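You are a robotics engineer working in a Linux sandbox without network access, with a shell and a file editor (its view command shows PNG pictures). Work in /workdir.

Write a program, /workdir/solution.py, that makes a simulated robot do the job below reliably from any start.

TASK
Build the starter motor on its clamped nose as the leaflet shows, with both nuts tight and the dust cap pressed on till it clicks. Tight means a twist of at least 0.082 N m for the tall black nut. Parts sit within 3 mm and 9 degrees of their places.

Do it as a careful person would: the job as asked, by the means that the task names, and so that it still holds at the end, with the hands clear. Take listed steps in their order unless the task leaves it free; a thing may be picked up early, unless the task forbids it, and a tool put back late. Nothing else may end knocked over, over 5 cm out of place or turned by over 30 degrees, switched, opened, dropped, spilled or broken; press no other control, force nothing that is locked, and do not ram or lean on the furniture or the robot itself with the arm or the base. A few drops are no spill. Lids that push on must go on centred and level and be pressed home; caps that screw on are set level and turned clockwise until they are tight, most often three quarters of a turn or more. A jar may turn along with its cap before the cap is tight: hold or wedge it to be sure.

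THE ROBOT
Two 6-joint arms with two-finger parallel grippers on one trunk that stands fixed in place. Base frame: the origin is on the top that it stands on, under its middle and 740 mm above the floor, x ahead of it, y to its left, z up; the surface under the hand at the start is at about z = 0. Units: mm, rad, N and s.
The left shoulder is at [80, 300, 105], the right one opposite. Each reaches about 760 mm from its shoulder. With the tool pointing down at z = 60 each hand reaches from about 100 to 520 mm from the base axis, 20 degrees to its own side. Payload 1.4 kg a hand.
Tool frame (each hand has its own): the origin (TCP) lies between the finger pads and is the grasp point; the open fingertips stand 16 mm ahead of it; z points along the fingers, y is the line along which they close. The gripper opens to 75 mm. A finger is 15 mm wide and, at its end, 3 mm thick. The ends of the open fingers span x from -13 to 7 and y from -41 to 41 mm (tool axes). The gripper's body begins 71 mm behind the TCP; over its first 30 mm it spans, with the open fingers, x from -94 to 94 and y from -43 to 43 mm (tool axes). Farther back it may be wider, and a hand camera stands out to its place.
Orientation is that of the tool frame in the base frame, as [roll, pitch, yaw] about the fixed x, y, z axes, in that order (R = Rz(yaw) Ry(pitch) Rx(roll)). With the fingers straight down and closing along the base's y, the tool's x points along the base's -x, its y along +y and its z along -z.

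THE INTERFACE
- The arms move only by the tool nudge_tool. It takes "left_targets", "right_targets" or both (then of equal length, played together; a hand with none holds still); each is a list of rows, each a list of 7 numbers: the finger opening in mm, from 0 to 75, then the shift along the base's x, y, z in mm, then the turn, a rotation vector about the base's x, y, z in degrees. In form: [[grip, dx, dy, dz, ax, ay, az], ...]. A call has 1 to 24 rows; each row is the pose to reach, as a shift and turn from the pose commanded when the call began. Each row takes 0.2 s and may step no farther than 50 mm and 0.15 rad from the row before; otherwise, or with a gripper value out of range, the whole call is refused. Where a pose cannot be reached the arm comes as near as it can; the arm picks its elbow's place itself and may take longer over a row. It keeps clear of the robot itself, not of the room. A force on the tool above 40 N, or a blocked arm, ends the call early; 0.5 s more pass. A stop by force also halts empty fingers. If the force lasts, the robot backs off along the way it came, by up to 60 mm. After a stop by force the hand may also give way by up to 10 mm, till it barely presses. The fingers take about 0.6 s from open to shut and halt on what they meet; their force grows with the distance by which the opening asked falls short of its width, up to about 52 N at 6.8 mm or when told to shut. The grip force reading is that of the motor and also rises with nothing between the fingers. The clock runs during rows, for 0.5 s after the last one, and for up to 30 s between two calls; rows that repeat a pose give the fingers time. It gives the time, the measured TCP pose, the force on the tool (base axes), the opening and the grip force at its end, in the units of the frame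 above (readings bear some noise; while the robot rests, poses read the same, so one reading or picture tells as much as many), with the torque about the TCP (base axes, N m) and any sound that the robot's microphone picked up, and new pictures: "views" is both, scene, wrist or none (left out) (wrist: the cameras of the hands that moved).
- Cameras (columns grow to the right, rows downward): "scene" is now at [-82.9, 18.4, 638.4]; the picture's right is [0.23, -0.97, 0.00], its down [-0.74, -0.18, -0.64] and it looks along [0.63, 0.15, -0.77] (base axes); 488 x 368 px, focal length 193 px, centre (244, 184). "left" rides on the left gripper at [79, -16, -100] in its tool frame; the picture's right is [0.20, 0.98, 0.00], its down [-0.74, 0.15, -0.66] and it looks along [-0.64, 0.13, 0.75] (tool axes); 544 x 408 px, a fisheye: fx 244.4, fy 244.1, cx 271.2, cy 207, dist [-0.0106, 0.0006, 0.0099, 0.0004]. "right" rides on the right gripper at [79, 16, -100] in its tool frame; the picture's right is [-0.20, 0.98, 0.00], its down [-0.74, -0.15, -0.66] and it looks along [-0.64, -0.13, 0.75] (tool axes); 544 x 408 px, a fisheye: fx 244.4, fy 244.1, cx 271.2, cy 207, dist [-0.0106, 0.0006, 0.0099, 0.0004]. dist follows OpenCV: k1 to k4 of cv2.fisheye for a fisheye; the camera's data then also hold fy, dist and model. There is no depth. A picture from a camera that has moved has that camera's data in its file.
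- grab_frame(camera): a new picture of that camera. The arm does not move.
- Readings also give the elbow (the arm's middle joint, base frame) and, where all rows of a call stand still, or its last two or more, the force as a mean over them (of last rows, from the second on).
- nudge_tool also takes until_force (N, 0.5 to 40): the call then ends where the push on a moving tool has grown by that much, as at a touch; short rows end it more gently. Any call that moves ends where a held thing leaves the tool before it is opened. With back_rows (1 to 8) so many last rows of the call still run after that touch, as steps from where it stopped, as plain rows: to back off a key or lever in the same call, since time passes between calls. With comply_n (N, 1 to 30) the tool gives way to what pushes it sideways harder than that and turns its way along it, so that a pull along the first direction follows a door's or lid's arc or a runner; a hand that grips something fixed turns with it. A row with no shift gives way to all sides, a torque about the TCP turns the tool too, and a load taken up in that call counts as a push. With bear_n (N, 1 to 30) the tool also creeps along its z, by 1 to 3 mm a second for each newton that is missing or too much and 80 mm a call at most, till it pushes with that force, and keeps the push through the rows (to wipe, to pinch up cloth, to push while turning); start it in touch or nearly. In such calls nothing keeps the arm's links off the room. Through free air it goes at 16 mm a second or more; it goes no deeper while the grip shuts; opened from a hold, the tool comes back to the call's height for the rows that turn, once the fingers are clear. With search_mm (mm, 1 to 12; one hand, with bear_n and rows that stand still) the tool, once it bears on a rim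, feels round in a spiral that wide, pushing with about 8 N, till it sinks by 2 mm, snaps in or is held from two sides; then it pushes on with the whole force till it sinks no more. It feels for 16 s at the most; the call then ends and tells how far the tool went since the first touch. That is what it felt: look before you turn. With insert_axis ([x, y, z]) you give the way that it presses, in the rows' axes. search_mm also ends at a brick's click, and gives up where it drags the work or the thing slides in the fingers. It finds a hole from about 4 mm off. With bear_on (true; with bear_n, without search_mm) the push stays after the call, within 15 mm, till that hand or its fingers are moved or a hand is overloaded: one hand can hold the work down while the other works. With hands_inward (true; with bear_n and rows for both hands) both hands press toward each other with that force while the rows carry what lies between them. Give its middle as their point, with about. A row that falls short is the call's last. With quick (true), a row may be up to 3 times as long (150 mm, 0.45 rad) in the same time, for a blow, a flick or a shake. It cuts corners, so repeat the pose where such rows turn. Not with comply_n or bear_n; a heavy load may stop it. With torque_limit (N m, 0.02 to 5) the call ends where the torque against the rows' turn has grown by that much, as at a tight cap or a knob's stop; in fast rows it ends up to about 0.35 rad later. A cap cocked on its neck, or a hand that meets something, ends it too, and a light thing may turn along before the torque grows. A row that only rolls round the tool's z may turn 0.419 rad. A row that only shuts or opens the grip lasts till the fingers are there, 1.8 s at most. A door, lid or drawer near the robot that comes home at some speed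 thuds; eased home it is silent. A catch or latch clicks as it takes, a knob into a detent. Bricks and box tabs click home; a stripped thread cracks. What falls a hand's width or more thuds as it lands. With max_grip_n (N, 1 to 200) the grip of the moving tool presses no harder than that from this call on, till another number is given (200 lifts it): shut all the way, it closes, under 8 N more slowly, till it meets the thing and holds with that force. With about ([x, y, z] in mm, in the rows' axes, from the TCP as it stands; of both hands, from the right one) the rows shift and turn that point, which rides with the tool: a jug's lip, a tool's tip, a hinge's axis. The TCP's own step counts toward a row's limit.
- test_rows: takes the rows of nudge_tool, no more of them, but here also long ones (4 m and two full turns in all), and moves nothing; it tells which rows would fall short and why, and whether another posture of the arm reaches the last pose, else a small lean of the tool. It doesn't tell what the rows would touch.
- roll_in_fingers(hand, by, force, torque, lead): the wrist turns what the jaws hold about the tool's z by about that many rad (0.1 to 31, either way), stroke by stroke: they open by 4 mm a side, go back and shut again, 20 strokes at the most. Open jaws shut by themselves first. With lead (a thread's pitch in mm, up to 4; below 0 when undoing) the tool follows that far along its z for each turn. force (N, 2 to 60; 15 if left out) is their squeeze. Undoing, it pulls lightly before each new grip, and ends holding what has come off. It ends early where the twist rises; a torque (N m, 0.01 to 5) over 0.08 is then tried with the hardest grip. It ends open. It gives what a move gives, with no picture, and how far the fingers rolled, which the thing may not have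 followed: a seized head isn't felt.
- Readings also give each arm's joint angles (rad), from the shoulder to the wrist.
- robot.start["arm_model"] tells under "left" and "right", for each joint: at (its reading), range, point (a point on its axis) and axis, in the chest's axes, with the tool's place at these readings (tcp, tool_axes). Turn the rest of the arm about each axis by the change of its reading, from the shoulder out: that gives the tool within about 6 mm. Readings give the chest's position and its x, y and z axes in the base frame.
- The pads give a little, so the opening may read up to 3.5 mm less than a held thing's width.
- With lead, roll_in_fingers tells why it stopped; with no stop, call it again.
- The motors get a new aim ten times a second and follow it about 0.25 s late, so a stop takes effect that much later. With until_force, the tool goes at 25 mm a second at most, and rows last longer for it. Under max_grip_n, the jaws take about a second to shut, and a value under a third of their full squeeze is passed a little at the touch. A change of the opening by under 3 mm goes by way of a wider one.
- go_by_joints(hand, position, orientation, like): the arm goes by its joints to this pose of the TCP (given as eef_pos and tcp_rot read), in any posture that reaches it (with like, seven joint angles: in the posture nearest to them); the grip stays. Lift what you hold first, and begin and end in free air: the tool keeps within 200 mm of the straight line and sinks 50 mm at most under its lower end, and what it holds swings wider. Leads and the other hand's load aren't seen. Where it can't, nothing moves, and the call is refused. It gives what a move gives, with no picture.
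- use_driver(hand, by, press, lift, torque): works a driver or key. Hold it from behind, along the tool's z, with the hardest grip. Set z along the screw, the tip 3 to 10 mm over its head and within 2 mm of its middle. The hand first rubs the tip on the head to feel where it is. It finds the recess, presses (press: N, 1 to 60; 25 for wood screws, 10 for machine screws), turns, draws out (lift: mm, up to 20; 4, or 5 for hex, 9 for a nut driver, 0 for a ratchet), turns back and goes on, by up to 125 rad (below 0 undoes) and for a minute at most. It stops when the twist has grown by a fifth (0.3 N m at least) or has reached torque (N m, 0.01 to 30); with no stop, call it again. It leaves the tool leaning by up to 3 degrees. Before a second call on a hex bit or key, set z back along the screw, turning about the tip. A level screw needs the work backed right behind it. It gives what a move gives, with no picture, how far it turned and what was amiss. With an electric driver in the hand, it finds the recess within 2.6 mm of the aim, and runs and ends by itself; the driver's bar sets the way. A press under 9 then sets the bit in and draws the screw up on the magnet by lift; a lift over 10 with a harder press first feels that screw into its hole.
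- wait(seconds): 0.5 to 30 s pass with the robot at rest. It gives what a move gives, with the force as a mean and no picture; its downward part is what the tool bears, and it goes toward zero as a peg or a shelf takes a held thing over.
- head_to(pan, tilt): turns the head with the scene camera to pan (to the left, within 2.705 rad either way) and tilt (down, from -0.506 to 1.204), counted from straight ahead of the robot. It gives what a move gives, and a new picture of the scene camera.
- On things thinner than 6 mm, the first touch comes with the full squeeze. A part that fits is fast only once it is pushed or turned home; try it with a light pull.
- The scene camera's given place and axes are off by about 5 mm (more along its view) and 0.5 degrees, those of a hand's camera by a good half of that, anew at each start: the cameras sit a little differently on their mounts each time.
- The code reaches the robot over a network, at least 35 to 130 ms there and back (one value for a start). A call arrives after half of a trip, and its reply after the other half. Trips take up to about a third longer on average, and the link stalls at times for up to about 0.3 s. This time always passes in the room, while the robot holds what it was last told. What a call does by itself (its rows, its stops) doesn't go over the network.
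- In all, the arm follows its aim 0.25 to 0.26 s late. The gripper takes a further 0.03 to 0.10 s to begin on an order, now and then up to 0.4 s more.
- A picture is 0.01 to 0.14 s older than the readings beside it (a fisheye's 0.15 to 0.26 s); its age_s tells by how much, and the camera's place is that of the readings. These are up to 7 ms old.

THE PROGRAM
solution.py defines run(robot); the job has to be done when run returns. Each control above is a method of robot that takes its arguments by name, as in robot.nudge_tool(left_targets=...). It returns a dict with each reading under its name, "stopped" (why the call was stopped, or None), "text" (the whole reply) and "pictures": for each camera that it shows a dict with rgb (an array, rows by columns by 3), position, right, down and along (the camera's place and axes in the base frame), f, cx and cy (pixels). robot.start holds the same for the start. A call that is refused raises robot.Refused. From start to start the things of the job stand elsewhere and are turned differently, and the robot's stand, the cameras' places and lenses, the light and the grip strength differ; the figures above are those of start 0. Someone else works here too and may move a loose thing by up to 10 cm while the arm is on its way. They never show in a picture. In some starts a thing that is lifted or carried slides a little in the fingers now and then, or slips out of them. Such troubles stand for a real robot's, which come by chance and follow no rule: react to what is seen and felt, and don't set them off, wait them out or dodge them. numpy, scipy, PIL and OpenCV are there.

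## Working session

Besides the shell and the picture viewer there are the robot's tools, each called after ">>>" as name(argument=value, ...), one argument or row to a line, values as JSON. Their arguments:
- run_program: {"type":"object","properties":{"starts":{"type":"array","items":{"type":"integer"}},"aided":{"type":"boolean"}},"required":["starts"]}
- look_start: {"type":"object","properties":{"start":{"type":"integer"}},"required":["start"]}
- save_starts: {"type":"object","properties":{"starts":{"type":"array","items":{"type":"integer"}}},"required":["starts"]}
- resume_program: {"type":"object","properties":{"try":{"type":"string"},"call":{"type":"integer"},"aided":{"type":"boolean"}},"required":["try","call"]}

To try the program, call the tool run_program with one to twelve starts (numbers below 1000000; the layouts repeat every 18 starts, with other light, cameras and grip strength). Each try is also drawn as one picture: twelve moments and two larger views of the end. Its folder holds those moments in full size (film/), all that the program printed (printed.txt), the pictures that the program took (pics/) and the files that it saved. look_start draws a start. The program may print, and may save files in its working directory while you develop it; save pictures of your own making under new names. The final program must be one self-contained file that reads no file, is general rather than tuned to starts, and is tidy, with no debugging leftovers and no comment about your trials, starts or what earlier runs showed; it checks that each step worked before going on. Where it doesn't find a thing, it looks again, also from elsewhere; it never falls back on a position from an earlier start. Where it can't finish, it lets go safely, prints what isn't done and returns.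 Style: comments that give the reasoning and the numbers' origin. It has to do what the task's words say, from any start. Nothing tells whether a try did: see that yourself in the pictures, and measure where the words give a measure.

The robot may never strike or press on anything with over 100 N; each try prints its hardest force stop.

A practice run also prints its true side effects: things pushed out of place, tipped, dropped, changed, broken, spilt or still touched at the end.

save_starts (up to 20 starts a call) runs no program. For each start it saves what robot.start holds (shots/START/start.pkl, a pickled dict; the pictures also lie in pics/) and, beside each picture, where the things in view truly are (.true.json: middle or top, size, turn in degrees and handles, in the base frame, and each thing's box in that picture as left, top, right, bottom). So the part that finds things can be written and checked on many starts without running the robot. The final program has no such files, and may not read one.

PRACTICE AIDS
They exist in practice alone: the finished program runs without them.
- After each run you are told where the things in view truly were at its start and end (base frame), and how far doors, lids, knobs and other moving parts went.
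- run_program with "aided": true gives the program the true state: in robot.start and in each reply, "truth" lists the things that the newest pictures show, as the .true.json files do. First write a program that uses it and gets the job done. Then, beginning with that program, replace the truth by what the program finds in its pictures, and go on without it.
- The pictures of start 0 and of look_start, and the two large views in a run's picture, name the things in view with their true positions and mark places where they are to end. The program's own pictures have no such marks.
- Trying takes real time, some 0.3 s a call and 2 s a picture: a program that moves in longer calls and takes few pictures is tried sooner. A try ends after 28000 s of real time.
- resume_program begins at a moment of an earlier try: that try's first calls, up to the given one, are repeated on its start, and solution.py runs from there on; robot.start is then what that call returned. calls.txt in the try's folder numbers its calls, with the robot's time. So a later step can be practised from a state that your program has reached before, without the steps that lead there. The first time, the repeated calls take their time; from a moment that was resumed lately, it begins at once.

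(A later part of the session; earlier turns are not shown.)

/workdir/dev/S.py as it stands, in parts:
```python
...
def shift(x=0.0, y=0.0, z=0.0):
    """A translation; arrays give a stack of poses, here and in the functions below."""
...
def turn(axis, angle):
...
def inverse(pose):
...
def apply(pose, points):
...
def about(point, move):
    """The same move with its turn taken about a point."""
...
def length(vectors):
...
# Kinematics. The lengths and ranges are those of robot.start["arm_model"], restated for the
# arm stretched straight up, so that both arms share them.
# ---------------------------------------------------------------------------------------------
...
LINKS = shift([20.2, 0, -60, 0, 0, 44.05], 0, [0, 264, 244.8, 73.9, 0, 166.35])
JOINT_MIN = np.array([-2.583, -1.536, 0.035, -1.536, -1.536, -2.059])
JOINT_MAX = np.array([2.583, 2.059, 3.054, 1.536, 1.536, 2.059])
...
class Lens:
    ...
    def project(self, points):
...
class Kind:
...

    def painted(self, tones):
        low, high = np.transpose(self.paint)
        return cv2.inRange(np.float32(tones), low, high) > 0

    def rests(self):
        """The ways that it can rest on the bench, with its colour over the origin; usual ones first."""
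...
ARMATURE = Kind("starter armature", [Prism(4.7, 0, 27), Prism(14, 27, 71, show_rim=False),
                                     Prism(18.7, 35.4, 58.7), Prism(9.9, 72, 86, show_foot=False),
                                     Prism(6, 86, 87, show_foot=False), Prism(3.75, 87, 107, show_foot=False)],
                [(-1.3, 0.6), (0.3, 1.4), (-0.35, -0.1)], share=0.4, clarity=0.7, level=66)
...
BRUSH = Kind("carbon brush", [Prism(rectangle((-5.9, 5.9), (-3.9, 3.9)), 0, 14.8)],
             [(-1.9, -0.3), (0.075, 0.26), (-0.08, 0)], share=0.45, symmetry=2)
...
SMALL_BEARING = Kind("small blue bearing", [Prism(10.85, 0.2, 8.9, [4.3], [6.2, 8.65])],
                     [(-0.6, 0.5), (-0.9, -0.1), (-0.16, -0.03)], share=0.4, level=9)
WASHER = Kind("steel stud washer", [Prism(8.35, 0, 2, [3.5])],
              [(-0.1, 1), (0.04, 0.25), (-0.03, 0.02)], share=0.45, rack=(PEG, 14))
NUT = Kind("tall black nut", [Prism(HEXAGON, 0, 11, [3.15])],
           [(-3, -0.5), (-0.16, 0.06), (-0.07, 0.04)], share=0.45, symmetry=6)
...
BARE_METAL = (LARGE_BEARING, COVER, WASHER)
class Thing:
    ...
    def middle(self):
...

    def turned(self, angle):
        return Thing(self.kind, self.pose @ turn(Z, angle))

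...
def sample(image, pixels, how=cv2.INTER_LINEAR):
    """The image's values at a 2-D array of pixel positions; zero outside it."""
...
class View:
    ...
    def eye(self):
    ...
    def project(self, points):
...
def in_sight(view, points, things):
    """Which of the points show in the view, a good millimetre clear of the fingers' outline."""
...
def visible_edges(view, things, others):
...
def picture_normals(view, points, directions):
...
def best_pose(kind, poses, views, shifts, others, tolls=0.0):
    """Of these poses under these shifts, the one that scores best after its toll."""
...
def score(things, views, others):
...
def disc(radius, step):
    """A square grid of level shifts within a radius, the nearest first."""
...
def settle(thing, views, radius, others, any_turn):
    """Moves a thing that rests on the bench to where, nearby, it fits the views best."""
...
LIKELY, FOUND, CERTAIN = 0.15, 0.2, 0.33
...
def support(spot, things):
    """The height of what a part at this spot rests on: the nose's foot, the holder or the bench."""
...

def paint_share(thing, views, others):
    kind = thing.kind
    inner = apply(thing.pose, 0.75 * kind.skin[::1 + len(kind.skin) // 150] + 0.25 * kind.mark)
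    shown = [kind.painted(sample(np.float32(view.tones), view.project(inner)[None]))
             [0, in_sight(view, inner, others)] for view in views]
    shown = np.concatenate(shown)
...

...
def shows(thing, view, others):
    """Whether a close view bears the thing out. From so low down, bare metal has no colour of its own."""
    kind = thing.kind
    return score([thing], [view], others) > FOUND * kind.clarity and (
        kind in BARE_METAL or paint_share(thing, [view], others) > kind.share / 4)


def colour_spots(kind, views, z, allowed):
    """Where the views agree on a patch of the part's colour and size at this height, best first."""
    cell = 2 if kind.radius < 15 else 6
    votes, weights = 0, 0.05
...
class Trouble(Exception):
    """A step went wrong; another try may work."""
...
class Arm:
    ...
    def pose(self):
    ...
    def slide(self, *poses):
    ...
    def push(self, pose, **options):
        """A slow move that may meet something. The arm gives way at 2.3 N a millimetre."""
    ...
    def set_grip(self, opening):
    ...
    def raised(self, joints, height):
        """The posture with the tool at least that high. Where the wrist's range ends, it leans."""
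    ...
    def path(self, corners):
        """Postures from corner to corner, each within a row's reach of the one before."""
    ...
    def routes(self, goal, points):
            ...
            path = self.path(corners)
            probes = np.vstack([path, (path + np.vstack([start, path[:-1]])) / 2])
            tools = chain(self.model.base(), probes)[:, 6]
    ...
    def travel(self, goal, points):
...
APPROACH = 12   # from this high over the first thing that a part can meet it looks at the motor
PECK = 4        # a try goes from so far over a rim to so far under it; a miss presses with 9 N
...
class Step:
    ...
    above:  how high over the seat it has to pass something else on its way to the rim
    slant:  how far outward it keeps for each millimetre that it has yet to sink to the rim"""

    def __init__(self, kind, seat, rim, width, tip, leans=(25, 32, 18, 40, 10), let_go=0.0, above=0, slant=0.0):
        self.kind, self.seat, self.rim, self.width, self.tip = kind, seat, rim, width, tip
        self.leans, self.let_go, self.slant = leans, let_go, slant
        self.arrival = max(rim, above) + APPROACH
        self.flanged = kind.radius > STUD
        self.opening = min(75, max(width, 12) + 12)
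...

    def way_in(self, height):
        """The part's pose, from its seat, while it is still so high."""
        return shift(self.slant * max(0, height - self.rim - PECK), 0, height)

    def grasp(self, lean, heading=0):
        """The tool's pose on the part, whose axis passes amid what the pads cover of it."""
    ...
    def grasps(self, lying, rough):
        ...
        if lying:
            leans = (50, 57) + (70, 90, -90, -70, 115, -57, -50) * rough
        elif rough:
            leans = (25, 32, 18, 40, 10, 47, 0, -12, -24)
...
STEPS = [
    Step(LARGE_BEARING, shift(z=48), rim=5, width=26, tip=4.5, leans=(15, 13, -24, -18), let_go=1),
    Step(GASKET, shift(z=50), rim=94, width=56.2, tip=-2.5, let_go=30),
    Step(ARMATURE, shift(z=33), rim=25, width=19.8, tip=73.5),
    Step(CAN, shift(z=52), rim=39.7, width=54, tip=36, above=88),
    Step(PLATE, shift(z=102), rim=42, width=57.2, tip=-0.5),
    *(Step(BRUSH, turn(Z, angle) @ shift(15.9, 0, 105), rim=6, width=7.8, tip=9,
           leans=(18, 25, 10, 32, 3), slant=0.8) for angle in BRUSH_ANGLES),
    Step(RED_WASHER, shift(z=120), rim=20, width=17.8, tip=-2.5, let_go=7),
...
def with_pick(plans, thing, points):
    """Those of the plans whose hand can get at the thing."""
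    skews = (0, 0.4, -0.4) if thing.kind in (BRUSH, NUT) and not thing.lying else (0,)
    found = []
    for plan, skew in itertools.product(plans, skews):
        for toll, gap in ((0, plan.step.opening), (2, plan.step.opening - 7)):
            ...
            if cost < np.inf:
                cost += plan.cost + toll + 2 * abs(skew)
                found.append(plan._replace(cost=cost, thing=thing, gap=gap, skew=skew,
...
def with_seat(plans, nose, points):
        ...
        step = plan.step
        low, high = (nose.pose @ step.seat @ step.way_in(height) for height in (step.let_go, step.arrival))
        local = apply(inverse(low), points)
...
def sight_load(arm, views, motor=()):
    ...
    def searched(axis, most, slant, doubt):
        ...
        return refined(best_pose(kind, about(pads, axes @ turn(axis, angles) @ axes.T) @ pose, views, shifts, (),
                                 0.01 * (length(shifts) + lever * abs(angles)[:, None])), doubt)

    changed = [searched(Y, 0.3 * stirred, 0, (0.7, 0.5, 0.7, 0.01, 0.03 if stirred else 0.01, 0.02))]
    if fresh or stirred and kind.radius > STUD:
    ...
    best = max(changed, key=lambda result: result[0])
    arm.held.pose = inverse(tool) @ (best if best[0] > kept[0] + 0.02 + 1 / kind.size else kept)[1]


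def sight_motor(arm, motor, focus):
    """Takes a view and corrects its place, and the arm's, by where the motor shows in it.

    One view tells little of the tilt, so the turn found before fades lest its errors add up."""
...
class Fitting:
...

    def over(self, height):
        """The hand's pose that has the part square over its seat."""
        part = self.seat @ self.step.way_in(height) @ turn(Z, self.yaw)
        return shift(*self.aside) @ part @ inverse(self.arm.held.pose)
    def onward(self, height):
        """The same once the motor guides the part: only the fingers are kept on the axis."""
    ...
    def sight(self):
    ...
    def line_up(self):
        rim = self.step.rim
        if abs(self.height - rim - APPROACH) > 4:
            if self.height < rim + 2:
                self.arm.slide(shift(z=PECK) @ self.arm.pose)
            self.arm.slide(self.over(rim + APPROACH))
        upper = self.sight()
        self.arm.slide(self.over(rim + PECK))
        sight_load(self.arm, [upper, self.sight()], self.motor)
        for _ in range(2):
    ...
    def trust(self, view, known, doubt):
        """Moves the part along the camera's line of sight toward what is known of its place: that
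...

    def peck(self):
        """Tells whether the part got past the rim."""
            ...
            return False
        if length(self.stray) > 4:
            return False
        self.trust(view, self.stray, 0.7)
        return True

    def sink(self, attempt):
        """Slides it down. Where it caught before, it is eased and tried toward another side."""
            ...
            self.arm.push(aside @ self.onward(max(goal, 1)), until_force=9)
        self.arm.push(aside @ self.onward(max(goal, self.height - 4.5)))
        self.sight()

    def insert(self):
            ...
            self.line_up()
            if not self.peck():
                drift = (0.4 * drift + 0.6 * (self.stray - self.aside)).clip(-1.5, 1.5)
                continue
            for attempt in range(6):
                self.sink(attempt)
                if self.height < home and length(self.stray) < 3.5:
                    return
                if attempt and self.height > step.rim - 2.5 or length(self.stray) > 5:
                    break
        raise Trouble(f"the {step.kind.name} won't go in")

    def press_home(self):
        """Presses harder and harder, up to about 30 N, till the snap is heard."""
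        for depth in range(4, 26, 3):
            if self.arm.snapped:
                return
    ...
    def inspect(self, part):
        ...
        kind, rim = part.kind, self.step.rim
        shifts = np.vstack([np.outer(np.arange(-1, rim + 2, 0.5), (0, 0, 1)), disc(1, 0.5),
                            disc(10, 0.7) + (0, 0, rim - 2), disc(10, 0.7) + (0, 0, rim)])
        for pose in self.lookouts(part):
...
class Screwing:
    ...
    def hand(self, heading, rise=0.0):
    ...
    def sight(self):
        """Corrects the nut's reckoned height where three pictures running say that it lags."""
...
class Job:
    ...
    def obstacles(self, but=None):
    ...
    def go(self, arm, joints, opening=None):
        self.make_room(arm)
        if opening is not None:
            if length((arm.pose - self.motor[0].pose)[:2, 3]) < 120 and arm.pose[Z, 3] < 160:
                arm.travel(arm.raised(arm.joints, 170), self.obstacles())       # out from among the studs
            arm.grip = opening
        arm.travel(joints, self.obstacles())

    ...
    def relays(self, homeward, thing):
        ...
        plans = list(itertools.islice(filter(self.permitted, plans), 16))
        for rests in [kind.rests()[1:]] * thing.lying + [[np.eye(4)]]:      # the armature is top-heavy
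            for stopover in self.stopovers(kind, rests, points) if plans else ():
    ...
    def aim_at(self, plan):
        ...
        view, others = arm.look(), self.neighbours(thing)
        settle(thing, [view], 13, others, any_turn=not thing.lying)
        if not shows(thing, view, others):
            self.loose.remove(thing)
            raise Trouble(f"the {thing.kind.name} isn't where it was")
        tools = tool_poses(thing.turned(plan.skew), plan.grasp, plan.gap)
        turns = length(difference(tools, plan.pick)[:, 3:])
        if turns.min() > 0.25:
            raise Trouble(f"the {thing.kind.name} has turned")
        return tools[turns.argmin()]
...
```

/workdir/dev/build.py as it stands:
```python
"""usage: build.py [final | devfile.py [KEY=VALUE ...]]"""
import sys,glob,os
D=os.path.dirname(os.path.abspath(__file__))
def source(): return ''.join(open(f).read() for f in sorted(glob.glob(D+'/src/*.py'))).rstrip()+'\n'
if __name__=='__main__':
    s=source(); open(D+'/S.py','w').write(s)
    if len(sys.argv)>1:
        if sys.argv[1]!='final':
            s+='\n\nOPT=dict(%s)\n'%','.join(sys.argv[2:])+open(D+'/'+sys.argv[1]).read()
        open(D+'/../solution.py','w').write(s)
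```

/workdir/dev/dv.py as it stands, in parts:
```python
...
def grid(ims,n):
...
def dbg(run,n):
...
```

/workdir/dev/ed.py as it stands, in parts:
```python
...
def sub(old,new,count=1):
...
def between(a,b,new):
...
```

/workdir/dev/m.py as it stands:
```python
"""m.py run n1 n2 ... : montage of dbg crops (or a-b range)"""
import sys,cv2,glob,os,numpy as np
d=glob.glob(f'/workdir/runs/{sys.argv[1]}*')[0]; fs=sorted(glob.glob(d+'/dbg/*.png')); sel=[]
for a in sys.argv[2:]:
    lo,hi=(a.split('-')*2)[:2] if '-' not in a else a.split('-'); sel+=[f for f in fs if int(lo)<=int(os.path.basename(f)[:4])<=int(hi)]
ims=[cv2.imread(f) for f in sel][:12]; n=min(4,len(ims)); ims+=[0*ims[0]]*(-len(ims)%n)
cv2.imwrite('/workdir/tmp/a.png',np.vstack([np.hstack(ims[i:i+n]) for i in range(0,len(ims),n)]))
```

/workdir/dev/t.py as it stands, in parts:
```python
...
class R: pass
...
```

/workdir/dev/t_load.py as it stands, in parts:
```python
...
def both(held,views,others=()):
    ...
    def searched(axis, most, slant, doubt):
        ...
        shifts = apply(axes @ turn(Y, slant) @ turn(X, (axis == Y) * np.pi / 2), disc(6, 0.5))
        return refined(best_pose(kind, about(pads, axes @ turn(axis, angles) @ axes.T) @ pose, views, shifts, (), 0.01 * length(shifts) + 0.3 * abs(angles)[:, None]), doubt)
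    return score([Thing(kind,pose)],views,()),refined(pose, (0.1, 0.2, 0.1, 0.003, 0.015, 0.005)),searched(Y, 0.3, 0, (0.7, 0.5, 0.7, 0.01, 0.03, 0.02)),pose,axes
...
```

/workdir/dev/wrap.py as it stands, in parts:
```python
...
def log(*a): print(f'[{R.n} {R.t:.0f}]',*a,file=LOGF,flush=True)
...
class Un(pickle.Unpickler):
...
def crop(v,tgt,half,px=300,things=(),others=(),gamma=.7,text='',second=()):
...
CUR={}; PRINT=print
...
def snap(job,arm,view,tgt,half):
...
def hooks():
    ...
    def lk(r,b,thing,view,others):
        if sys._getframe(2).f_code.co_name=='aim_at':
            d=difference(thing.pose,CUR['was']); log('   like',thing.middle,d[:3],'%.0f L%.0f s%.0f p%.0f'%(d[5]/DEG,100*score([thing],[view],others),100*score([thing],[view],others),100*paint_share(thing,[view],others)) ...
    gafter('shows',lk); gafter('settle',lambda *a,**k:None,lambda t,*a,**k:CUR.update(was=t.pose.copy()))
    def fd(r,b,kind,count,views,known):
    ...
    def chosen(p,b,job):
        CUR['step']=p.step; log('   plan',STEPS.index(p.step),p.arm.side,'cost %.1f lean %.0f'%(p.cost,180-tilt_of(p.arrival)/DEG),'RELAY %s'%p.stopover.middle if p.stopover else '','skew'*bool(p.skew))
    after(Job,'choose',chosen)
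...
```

```bash
cd /workdir/dev; export OMP_NUM_THREADS=1; cat > e1.py <<'EOF'
from ed import *
sub("rim=25, width=19.8, tip=73.5)","rim=25, width=37.4, tip=42)")
sub("tip=-2.5","tip=-4",0)
# arrival / upper view
sub("self.arrival = max(rim, above) + APPROACH\n","self.lookout = rim + APPROACH + 8 * (kind is BRUSH)      # the shaft would hide a brush\n        self.arrival = max(self.lookout, above + APPROACH)\n")
sub("if abs(self.height - rim - APPROACH) > 4:","if abs(self.height - self.step.lookout) > 4:")
sub("self.arm.slide(self.over(rim + APPROACH))","self.arm.slide(self.over(self.step.lookout))")
sub("""    slant:  how far outward it keeps for each millimetre that it has yet to sink to the rim""","""    swerve: how far outward it keeps till it is nearly down at the rim""")
sub("above=0, slant=0.0)","above=0, swerve=0)"); sub("self.slant = leans, let_go, slant","self.swerve = leans, let_go, swerve")
sub("shift(self.slant * max(0, height - self.rim - PECK), 0, height)","shift(self.swerve * (height > self.rim + PECK), 0, height)")
sub("slant=0.8)","swerve=6)")
sub("""        self.arm.slide(self.over(rim + PECK))
        sight_load""","""        self.arm.slide(self.over(rim + PECK + 0.1), self.over(rim + PECK))
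        sight_load""")
# sight_load
sub("0.01 * (length(shifts) + lever * abs(angles)[:, None])), doubt)","0.01 * length(shifts) + 0.3 * abs(angles)[:, None]), doubt)")
sub("searched(Y, 0.3 * stirred,","searched(Y, 0.6 * stirred,")
between("    arm.held.pose = inverse(tool) @ (best if","\n\ndef sight_motor",'''    merit, pose = best if best[0] > max(kept[0] + 0.02 + 1 / kind.size, LIKELY) else kept
    arm.held.pose = inverse(tool) @ pose
    if stirred and motor and merit < LIKELY:
        raise Trouble(f"the {kind.name} has shifted in the fingers")
''')
# peck / insert
between("    def peck(self):","    def sink(",'''    def on_rim(self, view):
        """Takes note that the part rests on the rim, unless it is plainly higher up."""
        if self.height < self.step.rim + PECK:
            self.trust(view, np.array([0, 0, self.height - self.step.rim]), 0.4)

    def peck(self):
        """Tells whether the part seems to have got past the rim."""
        rim = self.step.rim
        self.arm.push(self.over(rim - PECK))
        view = self.sight()
        if -PECK / 2 < self.height - rim < 0 and length(self.stray) < 2.5:     # the arm may just lag
            self.arm.push(self.onward(rim - PECK - 1.5))
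            view = self.sight()
        if self.height > rim - PECK / 2:
            self.on_rim(view)
            return False
        return length(self.stray) < 4

''')
sub('''        self.arm.push(aside @ self.onward(max(goal, self.height - 4.5)))
        self.sight()
''','''        self.arm.push(aside @ self.onward(max(goal, self.height - 4.5)))
        return self.sight()
''')
between("            if not self.peck():","        raise Trouble(f\"the {step.kind.name} won't",'''            if not self.peck():
                drift = (0.4 * drift + 0.6 * (self.stray - self.aside)).clip(-1.5, 1.5)
                if step.swerve and self.height > step.rim + PECK:      # it is on the commutator
                    drift = -1.5 * self.seat[:3, X]
                continue
            for attempt in range(6):
                view = self.sink(attempt)
                if self.height < home and length(self.stray) < 3.5:
                    return
                if length(self.stray) > 5:
                    break
                if attempt and self.height > max(step.rim - PECK, 0.6 * step.rim):
                    self.on_rim(view)
                    break
''')
sub("        return length(self.stray) < 4\n","        if length(self.stray) > 4:\n            return False\n        self.trust(view, self.stray, 0.7)\n        return True\n")
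# aim_at
between("        settle(thing, [view], 13, others","        if not shows(thing",'''        settle(thing, [view], 13, others, any_turn=not thing.lying)
        if thing.kind in (BRUSH, NUT):      # these look much the same when they have fallen over
            foot = shift(*thing.middle[:2], support(thing.middle, others))
            for rival in (Thing(thing.kind, foot @ rest) for rest in thing.kind.rests()):
                settle(rival, [view], 6, others, any_turn=True)
                if score([rival], [view], others) > score([thing], [view], others) + 0.04:
                    thing.pose = rival.pose
''')
sub('''    def turned(self, angle):
        return Thing(self.kind, self.pose @ turn(Z, angle))''','''    def turned(self, move):
        return Thing(self.kind, self.pose @ about(self.kind.middle, move))''')
between("    skews = (0, 0.4, -0.4)","    found = []",'''    skews = [(0, np.eye(4))]
    if thing.kind in (BRUSH, NUT):      # the jaws square these up, and either end may be the top
        skews += [(0, turn(X, np.pi))] if thing.lying else [(0.8, turn(Z, 0.4)), (0.8, turn(Z, -0.4))]
''')
sub("for plan, skew in itertools","for plan, (risk, skew) in itertools"); sub("toll + 2 * abs(skew)","toll + risk")
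sub("'skew'*bool(p.skew)","'skew'*bool(p.skew[1,1]<1)")
sub("""            leans = (50, 57) + (70, 90, -90, -70, 115, -57, -50) * rough
""","""            leans = (50, 57) * (rough or self.kind is ARMATURE) + (70, 90, -90, -70, 115, -57, -50) * rough
""")
sub("for rests in [kind.rests()[1:]] * thing.lying + [[np.eye(4)]]:      # the armature is top-heavy","for rests in [kind.rests()[1:]] * (thing.lying and kind is ARMATURE) + [[np.eye(4)]]:   # it is top-heavy")
# go
between("        if opening is not None:","        arm.travel(joints, self.obstacles())",'''        if opening is not None:
            if length((arm.pose - self.motor[0].pose)[:2, 3]) < 120 and arm.pose[Z, 3] < 170:
                arm.travel(arm.raised(arm.joints, 180), self.obstacles())       # out from among the studs
            arm.set_grip(opening)
''')
sub("probes = np.vstack([path, (path + np.vstack([start, path[:-1]])) / 2])","probes = np.vstack(np.linspace(np.vstack([start, path[:-1]]), path, 4)[1:])")
sub("JOINT_MIN = np.array([-2.583, -1.536, 0.035,","JOINT_MIN = np.array([-2.583, -1.536, 0.6,")
sub("""# arm stretched straight up, so that both arms share them.""","""# arm stretched straight up, so that both arms share them. The elbow is kept a little bent, which
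# leaves a centimetre of reach in hand.""")
sub("cv2.imwrite(f'dbg/{R.n:04d}.png',crop(view,thing.middle,thing.kind.size+12,300,[thing],text=f'{R.n}'))","snap(JOB,JOB.plan.arm,view,thing.middle,20); cv2.imwrite(f'dbg/{R.n:04d}.png',crop(view,thing.middle,thing.kind.size+12,300,[thing],text=f'{R.n}'))")
sub("gafter('settle',lambda *a,**k:None,lambda t,*a,**k:CUR.update(was=t.pose.copy()))","gafter('settle',lambda r,b,t,v,rad,o,**k:rad==6 and log('   rival %.0f'%(100*score([t],v,o))),lambda t,v,rad,*a,**k:rad==13 and CUR.update(was=t.pose.copy()))")
EOF
python e1.py; python build.py wrap.py "resume=('036_start110',139)" stop=9; ls ../runs/036_start110/state* | tr '\n' ' ' | sed 's/..\/runs\/036_start110\///g'; python t.py 0 2 3 8
```

```text
state0.pkl state1060.pkl state108.pkl state139.pkl state241.pkl state304.pkl state329.pkl state365.pkl state371.pkl state395.pkl state425.pkl state455.pkl state502.pkl state525.pkl state530.pkl state583.pkl state621.pkl state647.pkl state672.pkl state704.pkl state731.pkl state84.pkl 0 9 bru:r2.3/18 bru:r2.9/40R [[120, 110], [120, 120]]
2 9 bru:r2.2/32 bru:l2.7/18 [[120, -10], [120, 80]]
3 8 bea:l2.5/24 bru:l2.3/32 [[120, 120], [120, 120]]
8 13 bru:l3.3/25R [[120, -10], [120, -10]]
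```

>>> resume_program(
  try="036_start110",
  call=139,
)

```text
start 110: the program ran to its end; ended at 515 s after 291 calls; force stops 0; side effects: none; picture: runs/037_start110/film.png
truly, at the start (base frame, mm): large black bearing middle [449.0, 161.0, 5.0], turned 49.0 degrees; green starter gasket middle [257.0, 391.0, 12.0], turned -106.0 degrees; starter armature middle [275.0, 264.0, 54.0], turned -108.0 degrees; black magnet can middle [167.0, 180.0, 25.0], turned 177.0 degrees; brown brush plate middle [471.0, 285.0, 5.0], turned 95.0 degrees; carbon brush middle [345.0, -117.0, 8.0], turned -34.0 degrees; carbon brush middle [322.0, 290.0, 8.0], turned -176.0 degrees; carbon brush middle [352.0, 26.0, 8.0], turned 58.0 degrees; alloy end cover middle [240.0, 78.0, 14.0], turned -83.0 degrees; small blue bearing middle [489.0, 45.0, 5.0], turned 124.0 degrees; steel stud washer middle [278.0, -53.0, 15.0], turned -113.0 degrees; tall black nut middle [389.0, -188.0, 6.0], turned -75.0 degrees; tall black nut middle [307.0, -226.0, 6.0], turned 122.0 degrees; orange dust cap middle [469.0, -112.0, 7.0], turned 109.0 degrees; armature holder middle [378.0, 285.0, 16.0], turned -90.0 degrees; five-pole core middle [435.0, -326.0, 6.0], turned -76.0 degrees
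truly, at the end (base frame, mm): green starter gasket middle [348.0, 130.0, 51.0], turned 91.0 degrees; starter armature middle [348.0, 130.0, 86.0], turned 179.0 degrees; black magnet can middle [349.0, 130.0, 77.0], turned -120.0 degrees; brown brush plate middle [348.0, 130.0, 107.0], turned -90.0 degrees; carbon brush middle [336.0, 141.0, 113.0], turned 134.0 degrees; carbon brush middle [360.0, 142.0, 113.0], turned -135.0 degrees; carbon brush middle [336.0, 118.0, 113.0], turned 44.0 degrees; red thrust washer middle [296.0, -12.0, 15.0], turned -113.0 degrees; alloy end cover middle [240.0, 78.0, 14.0], turned -83.0 degrees; steel stud washer middle [278.0, -53.0, 15.0], turned -113.0 degrees; steel stud washer middle [261.0, -93.0, 15.0], turned -113.0 degrees; tall black nut middle [389.0, -188.0, 6.0], turned -75.0 degrees; tall black nut middle [307.0, -226.0, 6.0], turned 122.0 degrees; orange dust cap middle [469.0, -112.0, 7.0], turned 109.0 degrees; armature holder middle [378.0, 285.0, 16.0], turned -90.0 degrees; pegged washer holder middle [278.0, -53.0, 9.0], turned -113.0 degrees
340 Trying again: the carbon brush has shifted in the fingers
366 Trying again: the carbon brush has shifted in the fingers
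392 Trying again: the carbon brush has shifted in the fingers
```

```bash
cd /workdir/dev; python l.py 037 | grep -vE " g m" | cut -c1-70 | sed 's/line_up m[0-9./]* /u/' | tr '\n' ';' | sed 's/;\[/\n[/g'
```

```text
[139 0] STEP 2 starter armature cpu 1;141 plan 2 left cost .5 lean 25;147 like [264.2 277.3 53.5] [.0 1 .0] 0 L37 s37 p66;152 load [1.8 -.2 -.6] [-.6 -.1 .0] s43;155 u[-1.3 -2.1 37.3] rot[.0 1.1 .0];157 u[-.8 -1.4 27.9];159 u[-.4 -.9 28.3];161 peck m.6/46 [.1 .0 21.2];162 l 7 d [.2 .1 -20.3] 0 {'until_force': 9} g37.1 Fz0;164 sink m.7/44 [.2 .3 -.7];168 SEAT ok s31
[168 216] STEP 3 black magnet can cpu 5;170 plan 3 left cost .5 lean 25;176 like [160.5 187.4 25] [.6 .4 .0] 0 L64 s64 p99;181 load [1.4 .3 -1] [.1 -.6 -.0] s73;185 u[-1.2 -2.5 51.8];187 u[.2 -1.5 45.2];189 u[-1.2 -.0 43.6];191 u[-1.2 -.0 43.7];193 peck m.5/43 [-.1 .7 34.3];194 l 9 d [-.3 -.6 -34.1] 0 {'until_force': 9} g53.4 Fz-1;196 sink m1.3/47 [.5 1 .7];199 SEAT ok s32
[199 248] STEP 4 brown brush plate cpu 8;201 plan 4 left cost 1 lean 25;208 like [458.4 306.9 4.5] [.2 .3 .0] -0 L44 s44 p49;214 load [-.1 .2 -.5] [-.0 .3 .4] s42;218 u[-.7 -1.1 54.8];220 u[-1.2 -.7 46.6];222 u[-1.1 -.2 46.4];224 u[-.6 .1 44.5];226 peck m.6/38 [-.8 .2 38.4];227 l 10 d [-.5 -.6 -37.2] 0 {'until_force': 9} g55.4 Fz0;229 sink m1.1/42 [-.5 -.2 1.3];232 SEAT ok s32
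[232 297] STEP 5 carbon brush cpu 17;234 plan 7 left cost .9 lean 18;240 rival 55;240 rival 48;240 rival 19;240 like [353.6 -100.1 7.4] [1.7 .3 .0] 1 L56 s56 p96;247 load [1.2 .1 .3] [-.0 .0 .3] s45;250 u[5.9 1.2 24.3];252 u[-.6 -1.2 10.7];254 u[.3 -.7 9.9];256 peck m.4/40 [.3 -.3 2.5];258 sink m.5/38 [.0 -.0 .4];263 SEAT ok s21
[263 330] STEP 6 carbon brush cpu 21;265 plan 8 left cost 1.2 lean 18;269 rival 44;269 rival 36;269 rival 20;269 like [309.4 304.9 7.4] [-.1 .7 .0] 3 L45 s45 p88;274 load [.6 .1 .1] [.0 .1 .1] s24;277 u[5 1 25.8];279 u[2.2 .2 10.1];281 u[.8 .5 9.2];283 peck m.3/41 [.4 .2 1.8];285 sink m.8/40 [.1 -.2 1];292 SEAT ok s23
[292 361] STEP 7 carbon brush cpu 25;296 plan 6 right cost 1.7 lean 32;300 rival 57;300 rival 33;300 rival 20;300 like [352.6 44.2 7.4] [.4 1.8 .0] -2 L57 s57 p92;306 load [.3 .5 .1] [.0 .0 1.1] s37;309 u[-7.6 .7 24.7] rot[.7 .0 1.2];311 u[-.1 .1 13.1];313 u[-.3 .0 12.4];315 peck m.6/49 [-.6 -.1 .8];317 sink m.8/50 [.4 -.2 -.6];321 SEAT ok s17
[321 394] STEP 8 carbon brush cpu 28;326 plan 5 left cost 2.5 lean 25;330 rival 56;330 rival 49;330 rival 26;330 like [185.1 295 7.4] [-.8 -.8 .0] 1 L56 s56 p96;335 load [.7 .6 .1] [.2 -.1 2.3] s45;338 u[-7.7 .8 27.2] rot[-.1 .1 2.5];340 u[-1.6 .1 10];340 PRINT Trying again: the carbon brush has shifted in the fingers;344 load [-.0 .0 -.0] [.0 .0 -.0] s22
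[348 430] STEP 8 carbon brush cpu 30;350 plan 5 left cost 1.8 lean 32;356 rival 48;356 rival 41;356 rival 18;356 like [261.1 158.2 7.4] [.1 -.8 .0] -2 L48 s48 p88;361 load [.9 .1 .2] [.0 .0 -.2] s22;364 u[-8.2 -2.6 27.2];366 u[-1.6 1.5 9.5];366 PRINT Trying again: the carbon brush has shifted in the fingers
[374 458] STEP 8 carbon brush cpu 31;376 plan 5 left cost 2.1 lean 25;382 rival 51;382 rival 44;382 rival 21;382 like [260.5 159.2 7.4] [-.5 .2 .0] 2 L51 s51 p84;387 load [1.1 -.1 .3] [.0 .0 -.4] s15;390 u[-7.6 -2 26.7];392 u[-.3 1.3 10.1];392 PRINT Trying again: the carbon brush has shifted in the fingers
[400 487] STEP 8 carbon brush cpu 34;402 plan 5 left cost 2.2 lean 32;408 rival 48;408 rival 41;408 rival 20;408 like [261.4 158.5 7.4] [.4 -.5 .0] 1 L48 s48 p92;413 load [.2 .2 .1] [.0 -.0 -.0] s21;416 u[-8.1 -1.2 27.5];418 u[.3 1.2 10.6];418 load [-.0 -.1 -.0] [-.0 .0 .0] s11 [.3 1.2 10.6];420 u[.2 1.2 10.4];422 u[-.1 -.0 9.4];424 peck m.7/45 [-.9 -.8 1.7];426 sink m1.2/43 [1.1 -.7 .4];430 SEAT ok s25
[430 515] STEP 9 red thrust washer cpu 36;430 END cpu 36;
```

```bash
cd /workdir/dev; rm -f ../tmp/a.png; python m.py 037 335 338 340 344 387 390 392 274 263 292 321 430
```

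```text
(no output)
```

View /workdir/tmp/a.png

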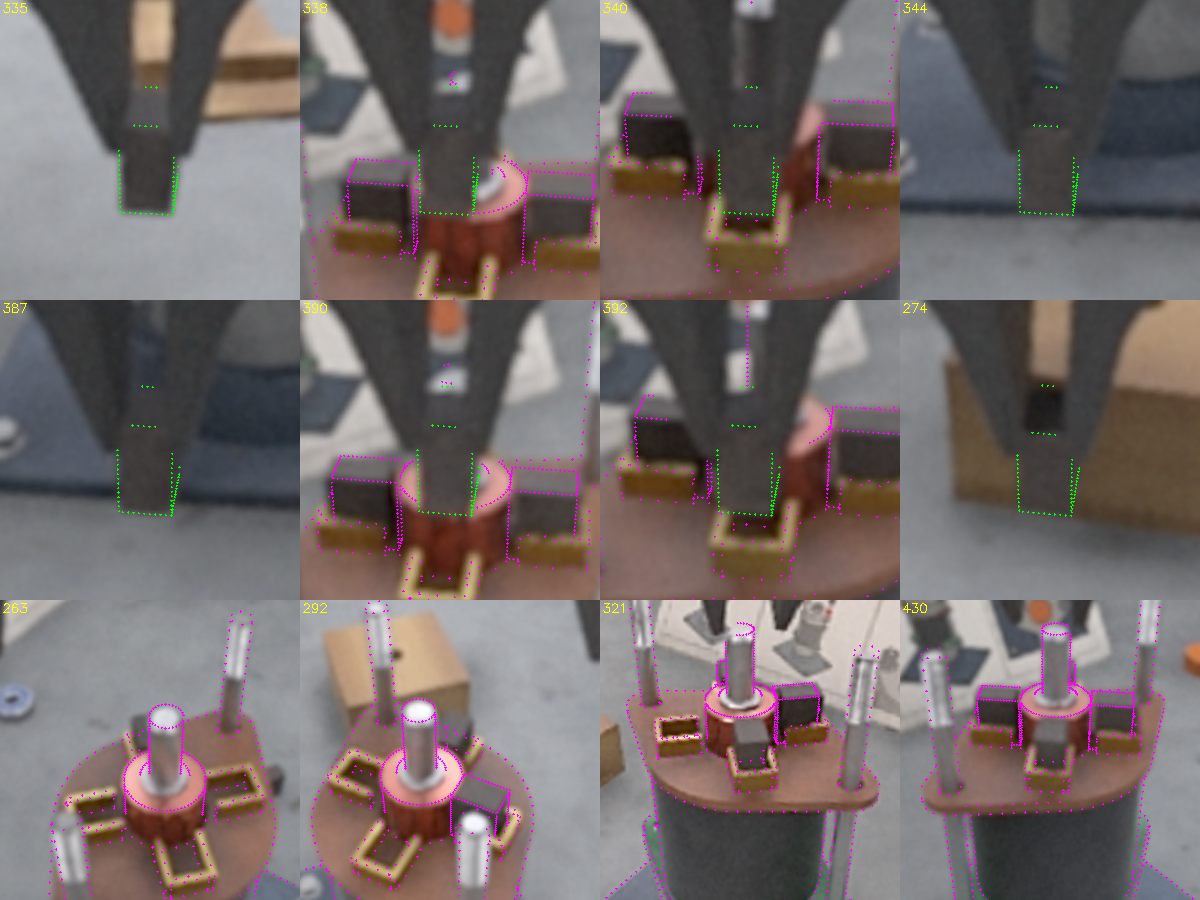

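```bash
cd /workdir/dev; export OMP_NUM_THREADS=1; cat > t4.py <<'EOF'
from dv import *
import re,collections
R=collections.defaultdict(list)
for d in sorted(glob.glob('/workdir/runs/03[567]_*')):
    run=d.split('/')[-1]; L=open(d+'/log.txt').read().split('\n'); st=None
    for l in L:
        if ' plan ' in l: st=STEPS[int(l.split()[3])]
        if ' g m' in l and st.kind is BRUSH:
            n=int(l[1:].split()[0]); v,_,motor=dbg(run,n)
            for s in STEPS[5:9]:
                P=motor[0].pose@s.seat; full=s is st or any(length((m.pose-P)[:3,3])<1 for m in motor); oth=[m for m in motor if length((m.pose-P)[:3,3])>1]+([Thing(BRUSH,motor[0].pose@st.seat)] if s is not st else [])
                sh=np.vstack([disc(1.5,.5)+(0,0,z) for z in (-.5,0,.5,1)]); t=Thing(BRUSH,best_pose(BRUSH,[P],[v],sh,oth)); vis=len(visible_edges(v,[t],oth)[0])/len(visible_edges(v,[t],())[0])
                if vis>.35: R[full].append((round(100*score([t],[v],oth)),round(100*paint_share(t,[v],oth)),run[-3:],n))
for k in R:
    a=np.array([r[:2] for r in R[k]]); print(k,len(a),np.percentile(a,[0,5,50,95,100],axis=0).T); print(sorted(R[k],reverse=not k)[:6],sorted(R[k],key=lambda r:r[1],reverse=not k)[:6])
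EOF
python t4.py
```

```text
False 91 [[ 5.0  8.0 17.0 23.0 27.0]
 [ 0.0  0.0  0.0  0.0 11.0]]
[(27, 0, 't19', 330), (25, 0, '110', 290), (24, 0, '110', 261), (23, 0, 't27', 321), (23, 0, '115', 284), (23, 0, '113', 412)] [(9, 11, 't19', 332), (16, 0, 't19', 274), (18, 0, 't19', 274), (18, 0, 't19', 274), (11, 0, 't19', 276), (19, 0, 't19', 276)]
True 74 [[22.0 25.6 33.5 40.3 49.0]
 [14.0 18.0 44.5 67.3 88.0]]
[(22, 25, '115', 386), (23, 19, '118', 417), (24, 45, 't19', 330), (25, 43, '110', 292), (26, 86, '113', 478), (26, 88, '110', 292)] [(35, 14, '118', 356), (27, 18, 't24', 663), (28, 18, 't27', 380), (39, 18, '110', 455), (34, 18, '112', 342), (29, 18, '113', 412)]
```

```bash
cd /workdir/dev; export OMP_NUM_THREADS=1; sed -i 's/^R=collections/BRUSH.paint=[(-1.9,-.3),(-.05,.26),(-.08,.02)]\nR=collections/' t4.py; python t4.py | cut -c1-500;  cat t_seat.py
```

```text
False 91 [[ 5.0  8.0 17.0 23.0 27.0]
 [ 0.0  0.0  0.0  0.0 11.0]]
[(27, 0, 't19', 330), (25, 0, '110', 290), (24, 0, '110', 261), (23, 0, 't27', 321), (23, 0, '115', 284), (23, 0, '113', 412)] [(9, 11, 't19', 332), (16, 0, 't19', 274), (18, 0, 't19', 274), (18, 0, 't19', 274), (11, 0, 't19', 276), (19, 0, 't19', 276)]
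True 74 [[22.0 25.6 33.5 40.3 49.0]
 [14.0 18.0 44.5 67.3 88.0]]
[(22, 25, '115', 386), (23, 19, '118', 417), (24, 45, 't19', 330), (25, 43, '110', 292), (26, 86, '113', 478), (26, 88, '110', 292)] [(35, 14, '118', 356), (27, 18, 't24', 663), (28, 18, 't27', 380), (39, 18, '110', 455), (34, 18, '112', 342), (29, 18, '113', 412)]
from dv import *
import collections
P=collections.defaultdict(list); N=collections.defaultdict(list)
def ev(v,part,motor,st):
    sh=np.vstack([np.outer(np.arange(-1,max(2.9,st.let_go),0.5),(0,0,1)),disc(1,.5)])
    t=Thing(part.kind,best_pose(part.kind,[part.pose],[v],sh,motor,0.08*(length(sh)>2.5))); return round(100*score([t],[v],motor)),round(100*paint_share(t,[v],motor))
for a in sys.argv[1:]:
  for d in sorted(glob.glob(f'/workdir/runs/{a}*')):
    for l in open(d+'/log.txt'):
        if 'SEAT ok' in l:
            v,_,motor=dbg(d.split('/')[-1],int(l[1:].split()[0])); o=Un(open(f'{d}/dbg/{int(l[1:].split()[0]):04d}.pkl','rb')).load(); st=o['step']
            part=Thing(st.kind,motor[0].pose@st.seat)
            if st.kind is not NUT: P[st.kind.name].append(ev(v,part,motor,st))
            motor=motor+[part]; rest=[s for s in STEPS if not any(t.kind is s.kind and length((t.pose-motor[0].pose@s.seat)[:2,3])<1 for t in motor)]
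            for s in rest:
                if s.kind is rest[0].kind: N[s.kind.name].append(ev(v,Thing(s.kind,motor[0].pose@s.seat),motor,s))
f=lambda L:' '.join('%d/%d'%x for x in L)
for k in dict.fromkeys(s.kind for s in STEPS): print(k.name[-14:],k.share,'in:',f(sorted(P[k.name])[:7]),' out:',f(sorted(N[k.name])[-5:]))
```

```bash
cd /workdir/dev; export OMP_NUM_THREADS=1; head -4 t4.py | tail -2; cat > t5.py <<'EOF'
from dv import *
for run,n in (('036_start118',356),('035_start24',663),('035_start27',380),('036_start110',455),('036_start118',417)):
    v,_,motor=dbg(run,n)
    for s in STEPS[5:9]:
        t=Thing(BRUSH,motor[0].pose@s.seat); k=BRUSH; oth=[m for m in motor if length((m.pose-t.pose)[:3,3])>1]
        inner=apply(t.pose,.75*k.skin+.25*k.mark); T=sample(np.float32(v.tones),v.project(inner)[None])[0,in_sight(v,inner,oth)]
        if len(T)>8: print(n,len(T),(100*np.percentile(T,[25,50,75],axis=0).T).round().astype(int).tolist())
EOF
python t5.py
```

```text
BRUSH.paint=[(-1.9,-.3),(-.05,.26),(-.08,.02)]
R=collections.defaultdict(list)
356 21 [[-81, -33, -20], [50, 57, 81], [-10, 1, 10]]
356 22 [[-111, -87, -42], [13, 23, 31], [-4, -3, -1]]
356 21 [[-191, -168, -129], [32, 41, 60], [-4, -3, 3]]
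663 21 [[-96, -58, -48], [17, 25, 30], [-5, -4, -2]]
663 20 [[-113, -103, -72], [21, 29, 38], [-6, -4, -2]]
663 21 [[-138, -116, -107], [21, 27, 42], [-6, -4, -2]]
380 21 [[-121, -116, -74], [23, 32, 39], [-4, -3, 0]]
380 21 [[-111, -89, -51], [13, 25, 31], [-4, -3, -2]]
380 20 [[-160, -146, -126], [27, 37, 56], [-6, -4, -2]]
455 21 [[-46, -22, -12], [46, 54, 80], [-8, -2, 9]]
455 21 [[-103, -78, -40], [14, 21, 30], [-5, -3, -2]]
455 20 [[-165, -146, -136], [29, 38, 61], [-11, -4, -2]]
417 21 [[-102, -77, -64], [17, 21, 30], [-3, -2, 0]]
417 18 [[-124, -119, -111], [24, 26, 33], [-5, -4, -1]]
417 15 [[-172, -156, -135], [25, 37, 55], [-5, -4, 0]]
```

```bash
cd /workdir/dev; export OMP_NUM_THREADS=1; sed -i 's/^BRUSH.paint=.*/BRUSH.paint=[(-1.9,-.3),(.075,.38),(-.08,.0)]/' t4.py; python t4.py | cut -c1-500
```

```text
False 91 [[ 5.0  8.0 17.0 23.0 27.0]
 [ 0.0  0.0  0.0  4.0 11.0]]
[(27, 0, 't19', 330), (25, 0, '110', 290), (24, 0, '110', 261), (23, 0, 't27', 321), (23, 0, '115', 284), (23, 0, '113', 412)] [(9, 11, 't19', 332), (20, 9, '115', 316), (21, 5, 't27', 295), (5, 5, '115', 288), (17, 4, '115', 286), (19, 4, '118', 302)]
True 74 [[22.0 25.6 33.5 40.3 49.0]
 [20.0 33.0 66.0 86.0 90.0]]
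[(22, 38, '115', 386), (23, 44, '118', 417), (24, 64, 't19', 330), (25, 50, '110', 292), (26, 86, '113', 478), (26, 88, '110', 292)] [(30, 20, '115', 288), (29, 27, '113', 412), (34, 29, '112', 342), (27, 33, 't19', 367), (35, 33, '108', 298), (28, 36, 't27', 380)]
```

```bash
cd /workdir/dev; export OMP_NUM_THREADS=1; cat > e1.py <<'EOF'
from ed import *
sub("if stirred and motor and merit < LIKELY:","if stirred and motor and merit < LIKELY and kind is not BRUSH:     # that hardly shows against the motor")
sub("def painted(self, tones):","def painted(self, tones, glow=0.0):"); sub("np.float32(tones), low, high) > 0","np.float32(tones), low, high + (0, glow, 0)) > 0")
sub("def paint_share(thing, views, others):","def paint_share(thing, views, others, glow=0.0):"); sub("view.project(inner)[None]))\n","view.project(inner)[None]), glow)\n")
between('    """Whether a close view bears','\n\ndef colour_spots','''    """Whether a close view bears the thing out. From so low down, bare metal has no colour of its
    own, and beside the motor's copper and brass all else looks warmer."""
    kind = thing.kind
    return score([thing], [view], others) > FOUND * kind.clarity and (
        kind in BARE_METAL or paint_share(thing, [view], others, glow=0.12) > kind.share / 3)
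''')
sub("(0, 0, 1)), disc(1, 0.5),\n","(0, 0, 1)), disc(1.5, 0.5),\n                            disc(1.5, 0.5) + (0, 0, 0.7),")
sub("0.7),                            disc(10","0.7), disc(10")
# explicit swerve
between("    def way_in(self","    def grasp(self","")
sub("low, high = (nose.pose @ step.seat @ step.way_in(height) for height in (step.let_go, step.arrival))","low, high = nose.pose @ step.seat @ shift([0, step.swerve], 0, [step.let_go, step.arrival])")
sub("def over(self, height):","def over(self, height, outward=0):"); sub("self.seat @ self.step.way_in(height) @","self.seat @ shift(outward, 0, height) @")
sub("self.over(self.step.lookout))","self.over(self.step.lookout, self.step.swerve))"); sub("self.over(rim + PECK + 0.1),","self.over(rim + PECK, self.step.swerve),")
EOF
python e1.py; python build.py wrap.py views=1 stop=16; sed -i 's/paint_share(t,\[v\],motor))/paint_share(t,[v],motor,.12))/; s/disc(1,.5)\]/disc(1.5,.5),disc(1.5,.5)+(0,0,.7)]/' t_seat.py; python t_seat.py 035 036
```

```text
 black bearing 0.45 in: 41/16 43/30 43/47 44/47 44/61 45/39 45/43  out: 
starter gasket 0.65 in: 42/95 43/97 45/97 46/86 46/95 46/97 47/97  out: 48/0 49/0 52/0 54/0 54/0
arter armature 0.4 in: 28/70 32/68 33/69 35/65 35/69 38/41 38/65  out: 5/0 6/0 7/0 7/0 10/0
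ack magnet can 0.65 in: 45/82 47/93 48/95 49/81 50/83 52/84 52/87  out: 8/18 9/12 9/22 10/22 10/24
wn brush plate 0.5 in: 34/19 37/24 37/31 38/21 42/21 42/24 43/44  out: 4/0 4/1 4/1 6/0 9/2
carbon brush 0.45 in: 21/57 22/50 23/17 23/50 24/40 24/50 24/71  out: 22/0 22/0 23/0 23/0 23/0
 thrust washer 0.65 in: 22/90 27/90 27/90 27/90 30/89 30/90 33/89  out: 14/33 15/0 17/0 17/0 24/0
lloy end cover 0.65 in: 36/0 38/0 40/0 42/1 45/4 45/5 45/24  out: 7/17 8/2 9/3 10/5 11/2
l blue bearing 0.4 in: 45/65 49/56 49/56 49/58 49/67 52/56 52/65  out: 2/0 5/0 7/0 7/0 9/0
el stud washer 0.45 in: 26/0 28/11 30/0 30/0 31/0 31/0 32/0  out: 23/0 24/0 24/0 24/0 25/0
tall black nut 0.45 in:   out: 8/0 8/0 9/0 9/0 11/0
range dust cap 0.65 in: 59/31 61/92 62/36 62/92 64/28 64/97 70/75  out: 25/0 26/0 26/0 26/0 26/0
```

```bash
cd /workdir/dev; export OMP_NUM_THREADS=1; cat > t5.py <<'EOF'
from dv import *
def own(thing,view,others,r):
    P,D=visible_edges(view,[thing],others); px,nm=picture_normals(view,P,D)
    k=KDTree(view.project(visible_edges(view,others,())[0])).query(px)[0]>r; a,d=nm[k].T
    if not k.any(): return 0,0
    f=sample(np.float32(view.edges),px[None,k])[0]/100
    return round(100*(f[:,0]*(a*a-d*d)+f[:,1]*2*a*d).sum()/(k.sum()+5)),int(k.sum())
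def ev(v,part,motor,st):
    sh=np.vstack([np.outer(np.arange(-1,max(2.9,st.let_go),0.5),(0,0,1)),disc(1.5,.5),disc(1.5,.5)+(0,0,.7)])
    t=Thing(part.kind,best_pose(part.kind,[part.pose],[v],sh,motor,0.08*(length(sh)>2.5))); ims.append(crop(v,part.middle,16,150,[t],motor,gamma=1)); return round(100*score([t],[v],motor)),*own(t,v,motor,3)
P=[];N=[];ims=[]
for d in sorted(glob.glob(f'/workdir/runs/03[56]*')):
    for l in open(d+'/log.txt'):
        if ' plan ' in l: st=STEPS[int(l.split()[3])]
        if 'SEAT ok' in l and st.kind in(WASHER,SMALL_BEARING):
            v,_,motor=dbg(d.split('/')[-1],int(l[1:].split()[0])); part=Thing(st.kind,motor[0].pose@st.seat)
            if st.kind is WASHER: P.append(ev(v,part,motor,st))
            motor=motor+[part]
            for s in STEPS[12:14]:
                if not any(t.kind is s.kind and length((t.pose-motor[0].pose@s.seat)[:2,3])<1 for t in motor): N.append(ev(v,Thing(s.kind,motor[0].pose@s.seat),motor,s))
print(sorted(P,key=lambda r:r[1])); print(sorted(N,key=lambda r:r[1])); cv2.imwrite('/workdir/tmp/a.png',grid(ims[:24],8))
EOF
rm -f ../tmp/a.png; python t5.py
```

```text
[(31, 24, 33), (34, 32, 31), (28, 34, 41), (34, 35, 31), (30, 37, 33), (33, 37, 23), (32, 39, 26), (32, 39, 30), (31, 40, 28), (34, 40, 28), (30, 40, 38), (32, 41, 35), (37, 43, 30), (26, 43, 36), (37, 44, 26), (41, 46, 32), (32, 47, 34), (33, 50, 43)]
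[(15, -2, 3), (7, 0, 0), (10, 0, 0), (13, 0, 1), (9, 0, 0), (0, 0, 11), (8, 0, 3), (14, 1, 1), (12, 1, 1), (20, 2, 20), (12, 2, 5), (16, 2, 1), (14, 2, 1), (7, 3, 28), (24, 4, 28), (20, 5, 23), (13, 6, 31), (15, 6, 31), (18, 7, 12), (21, 7, 24), (24, 7, 21), (25, 7, 29), (12, 8, 31), (22, 8, 26), (23, 9, 23), (24, 11, 27), (17, 13, 34)]
```

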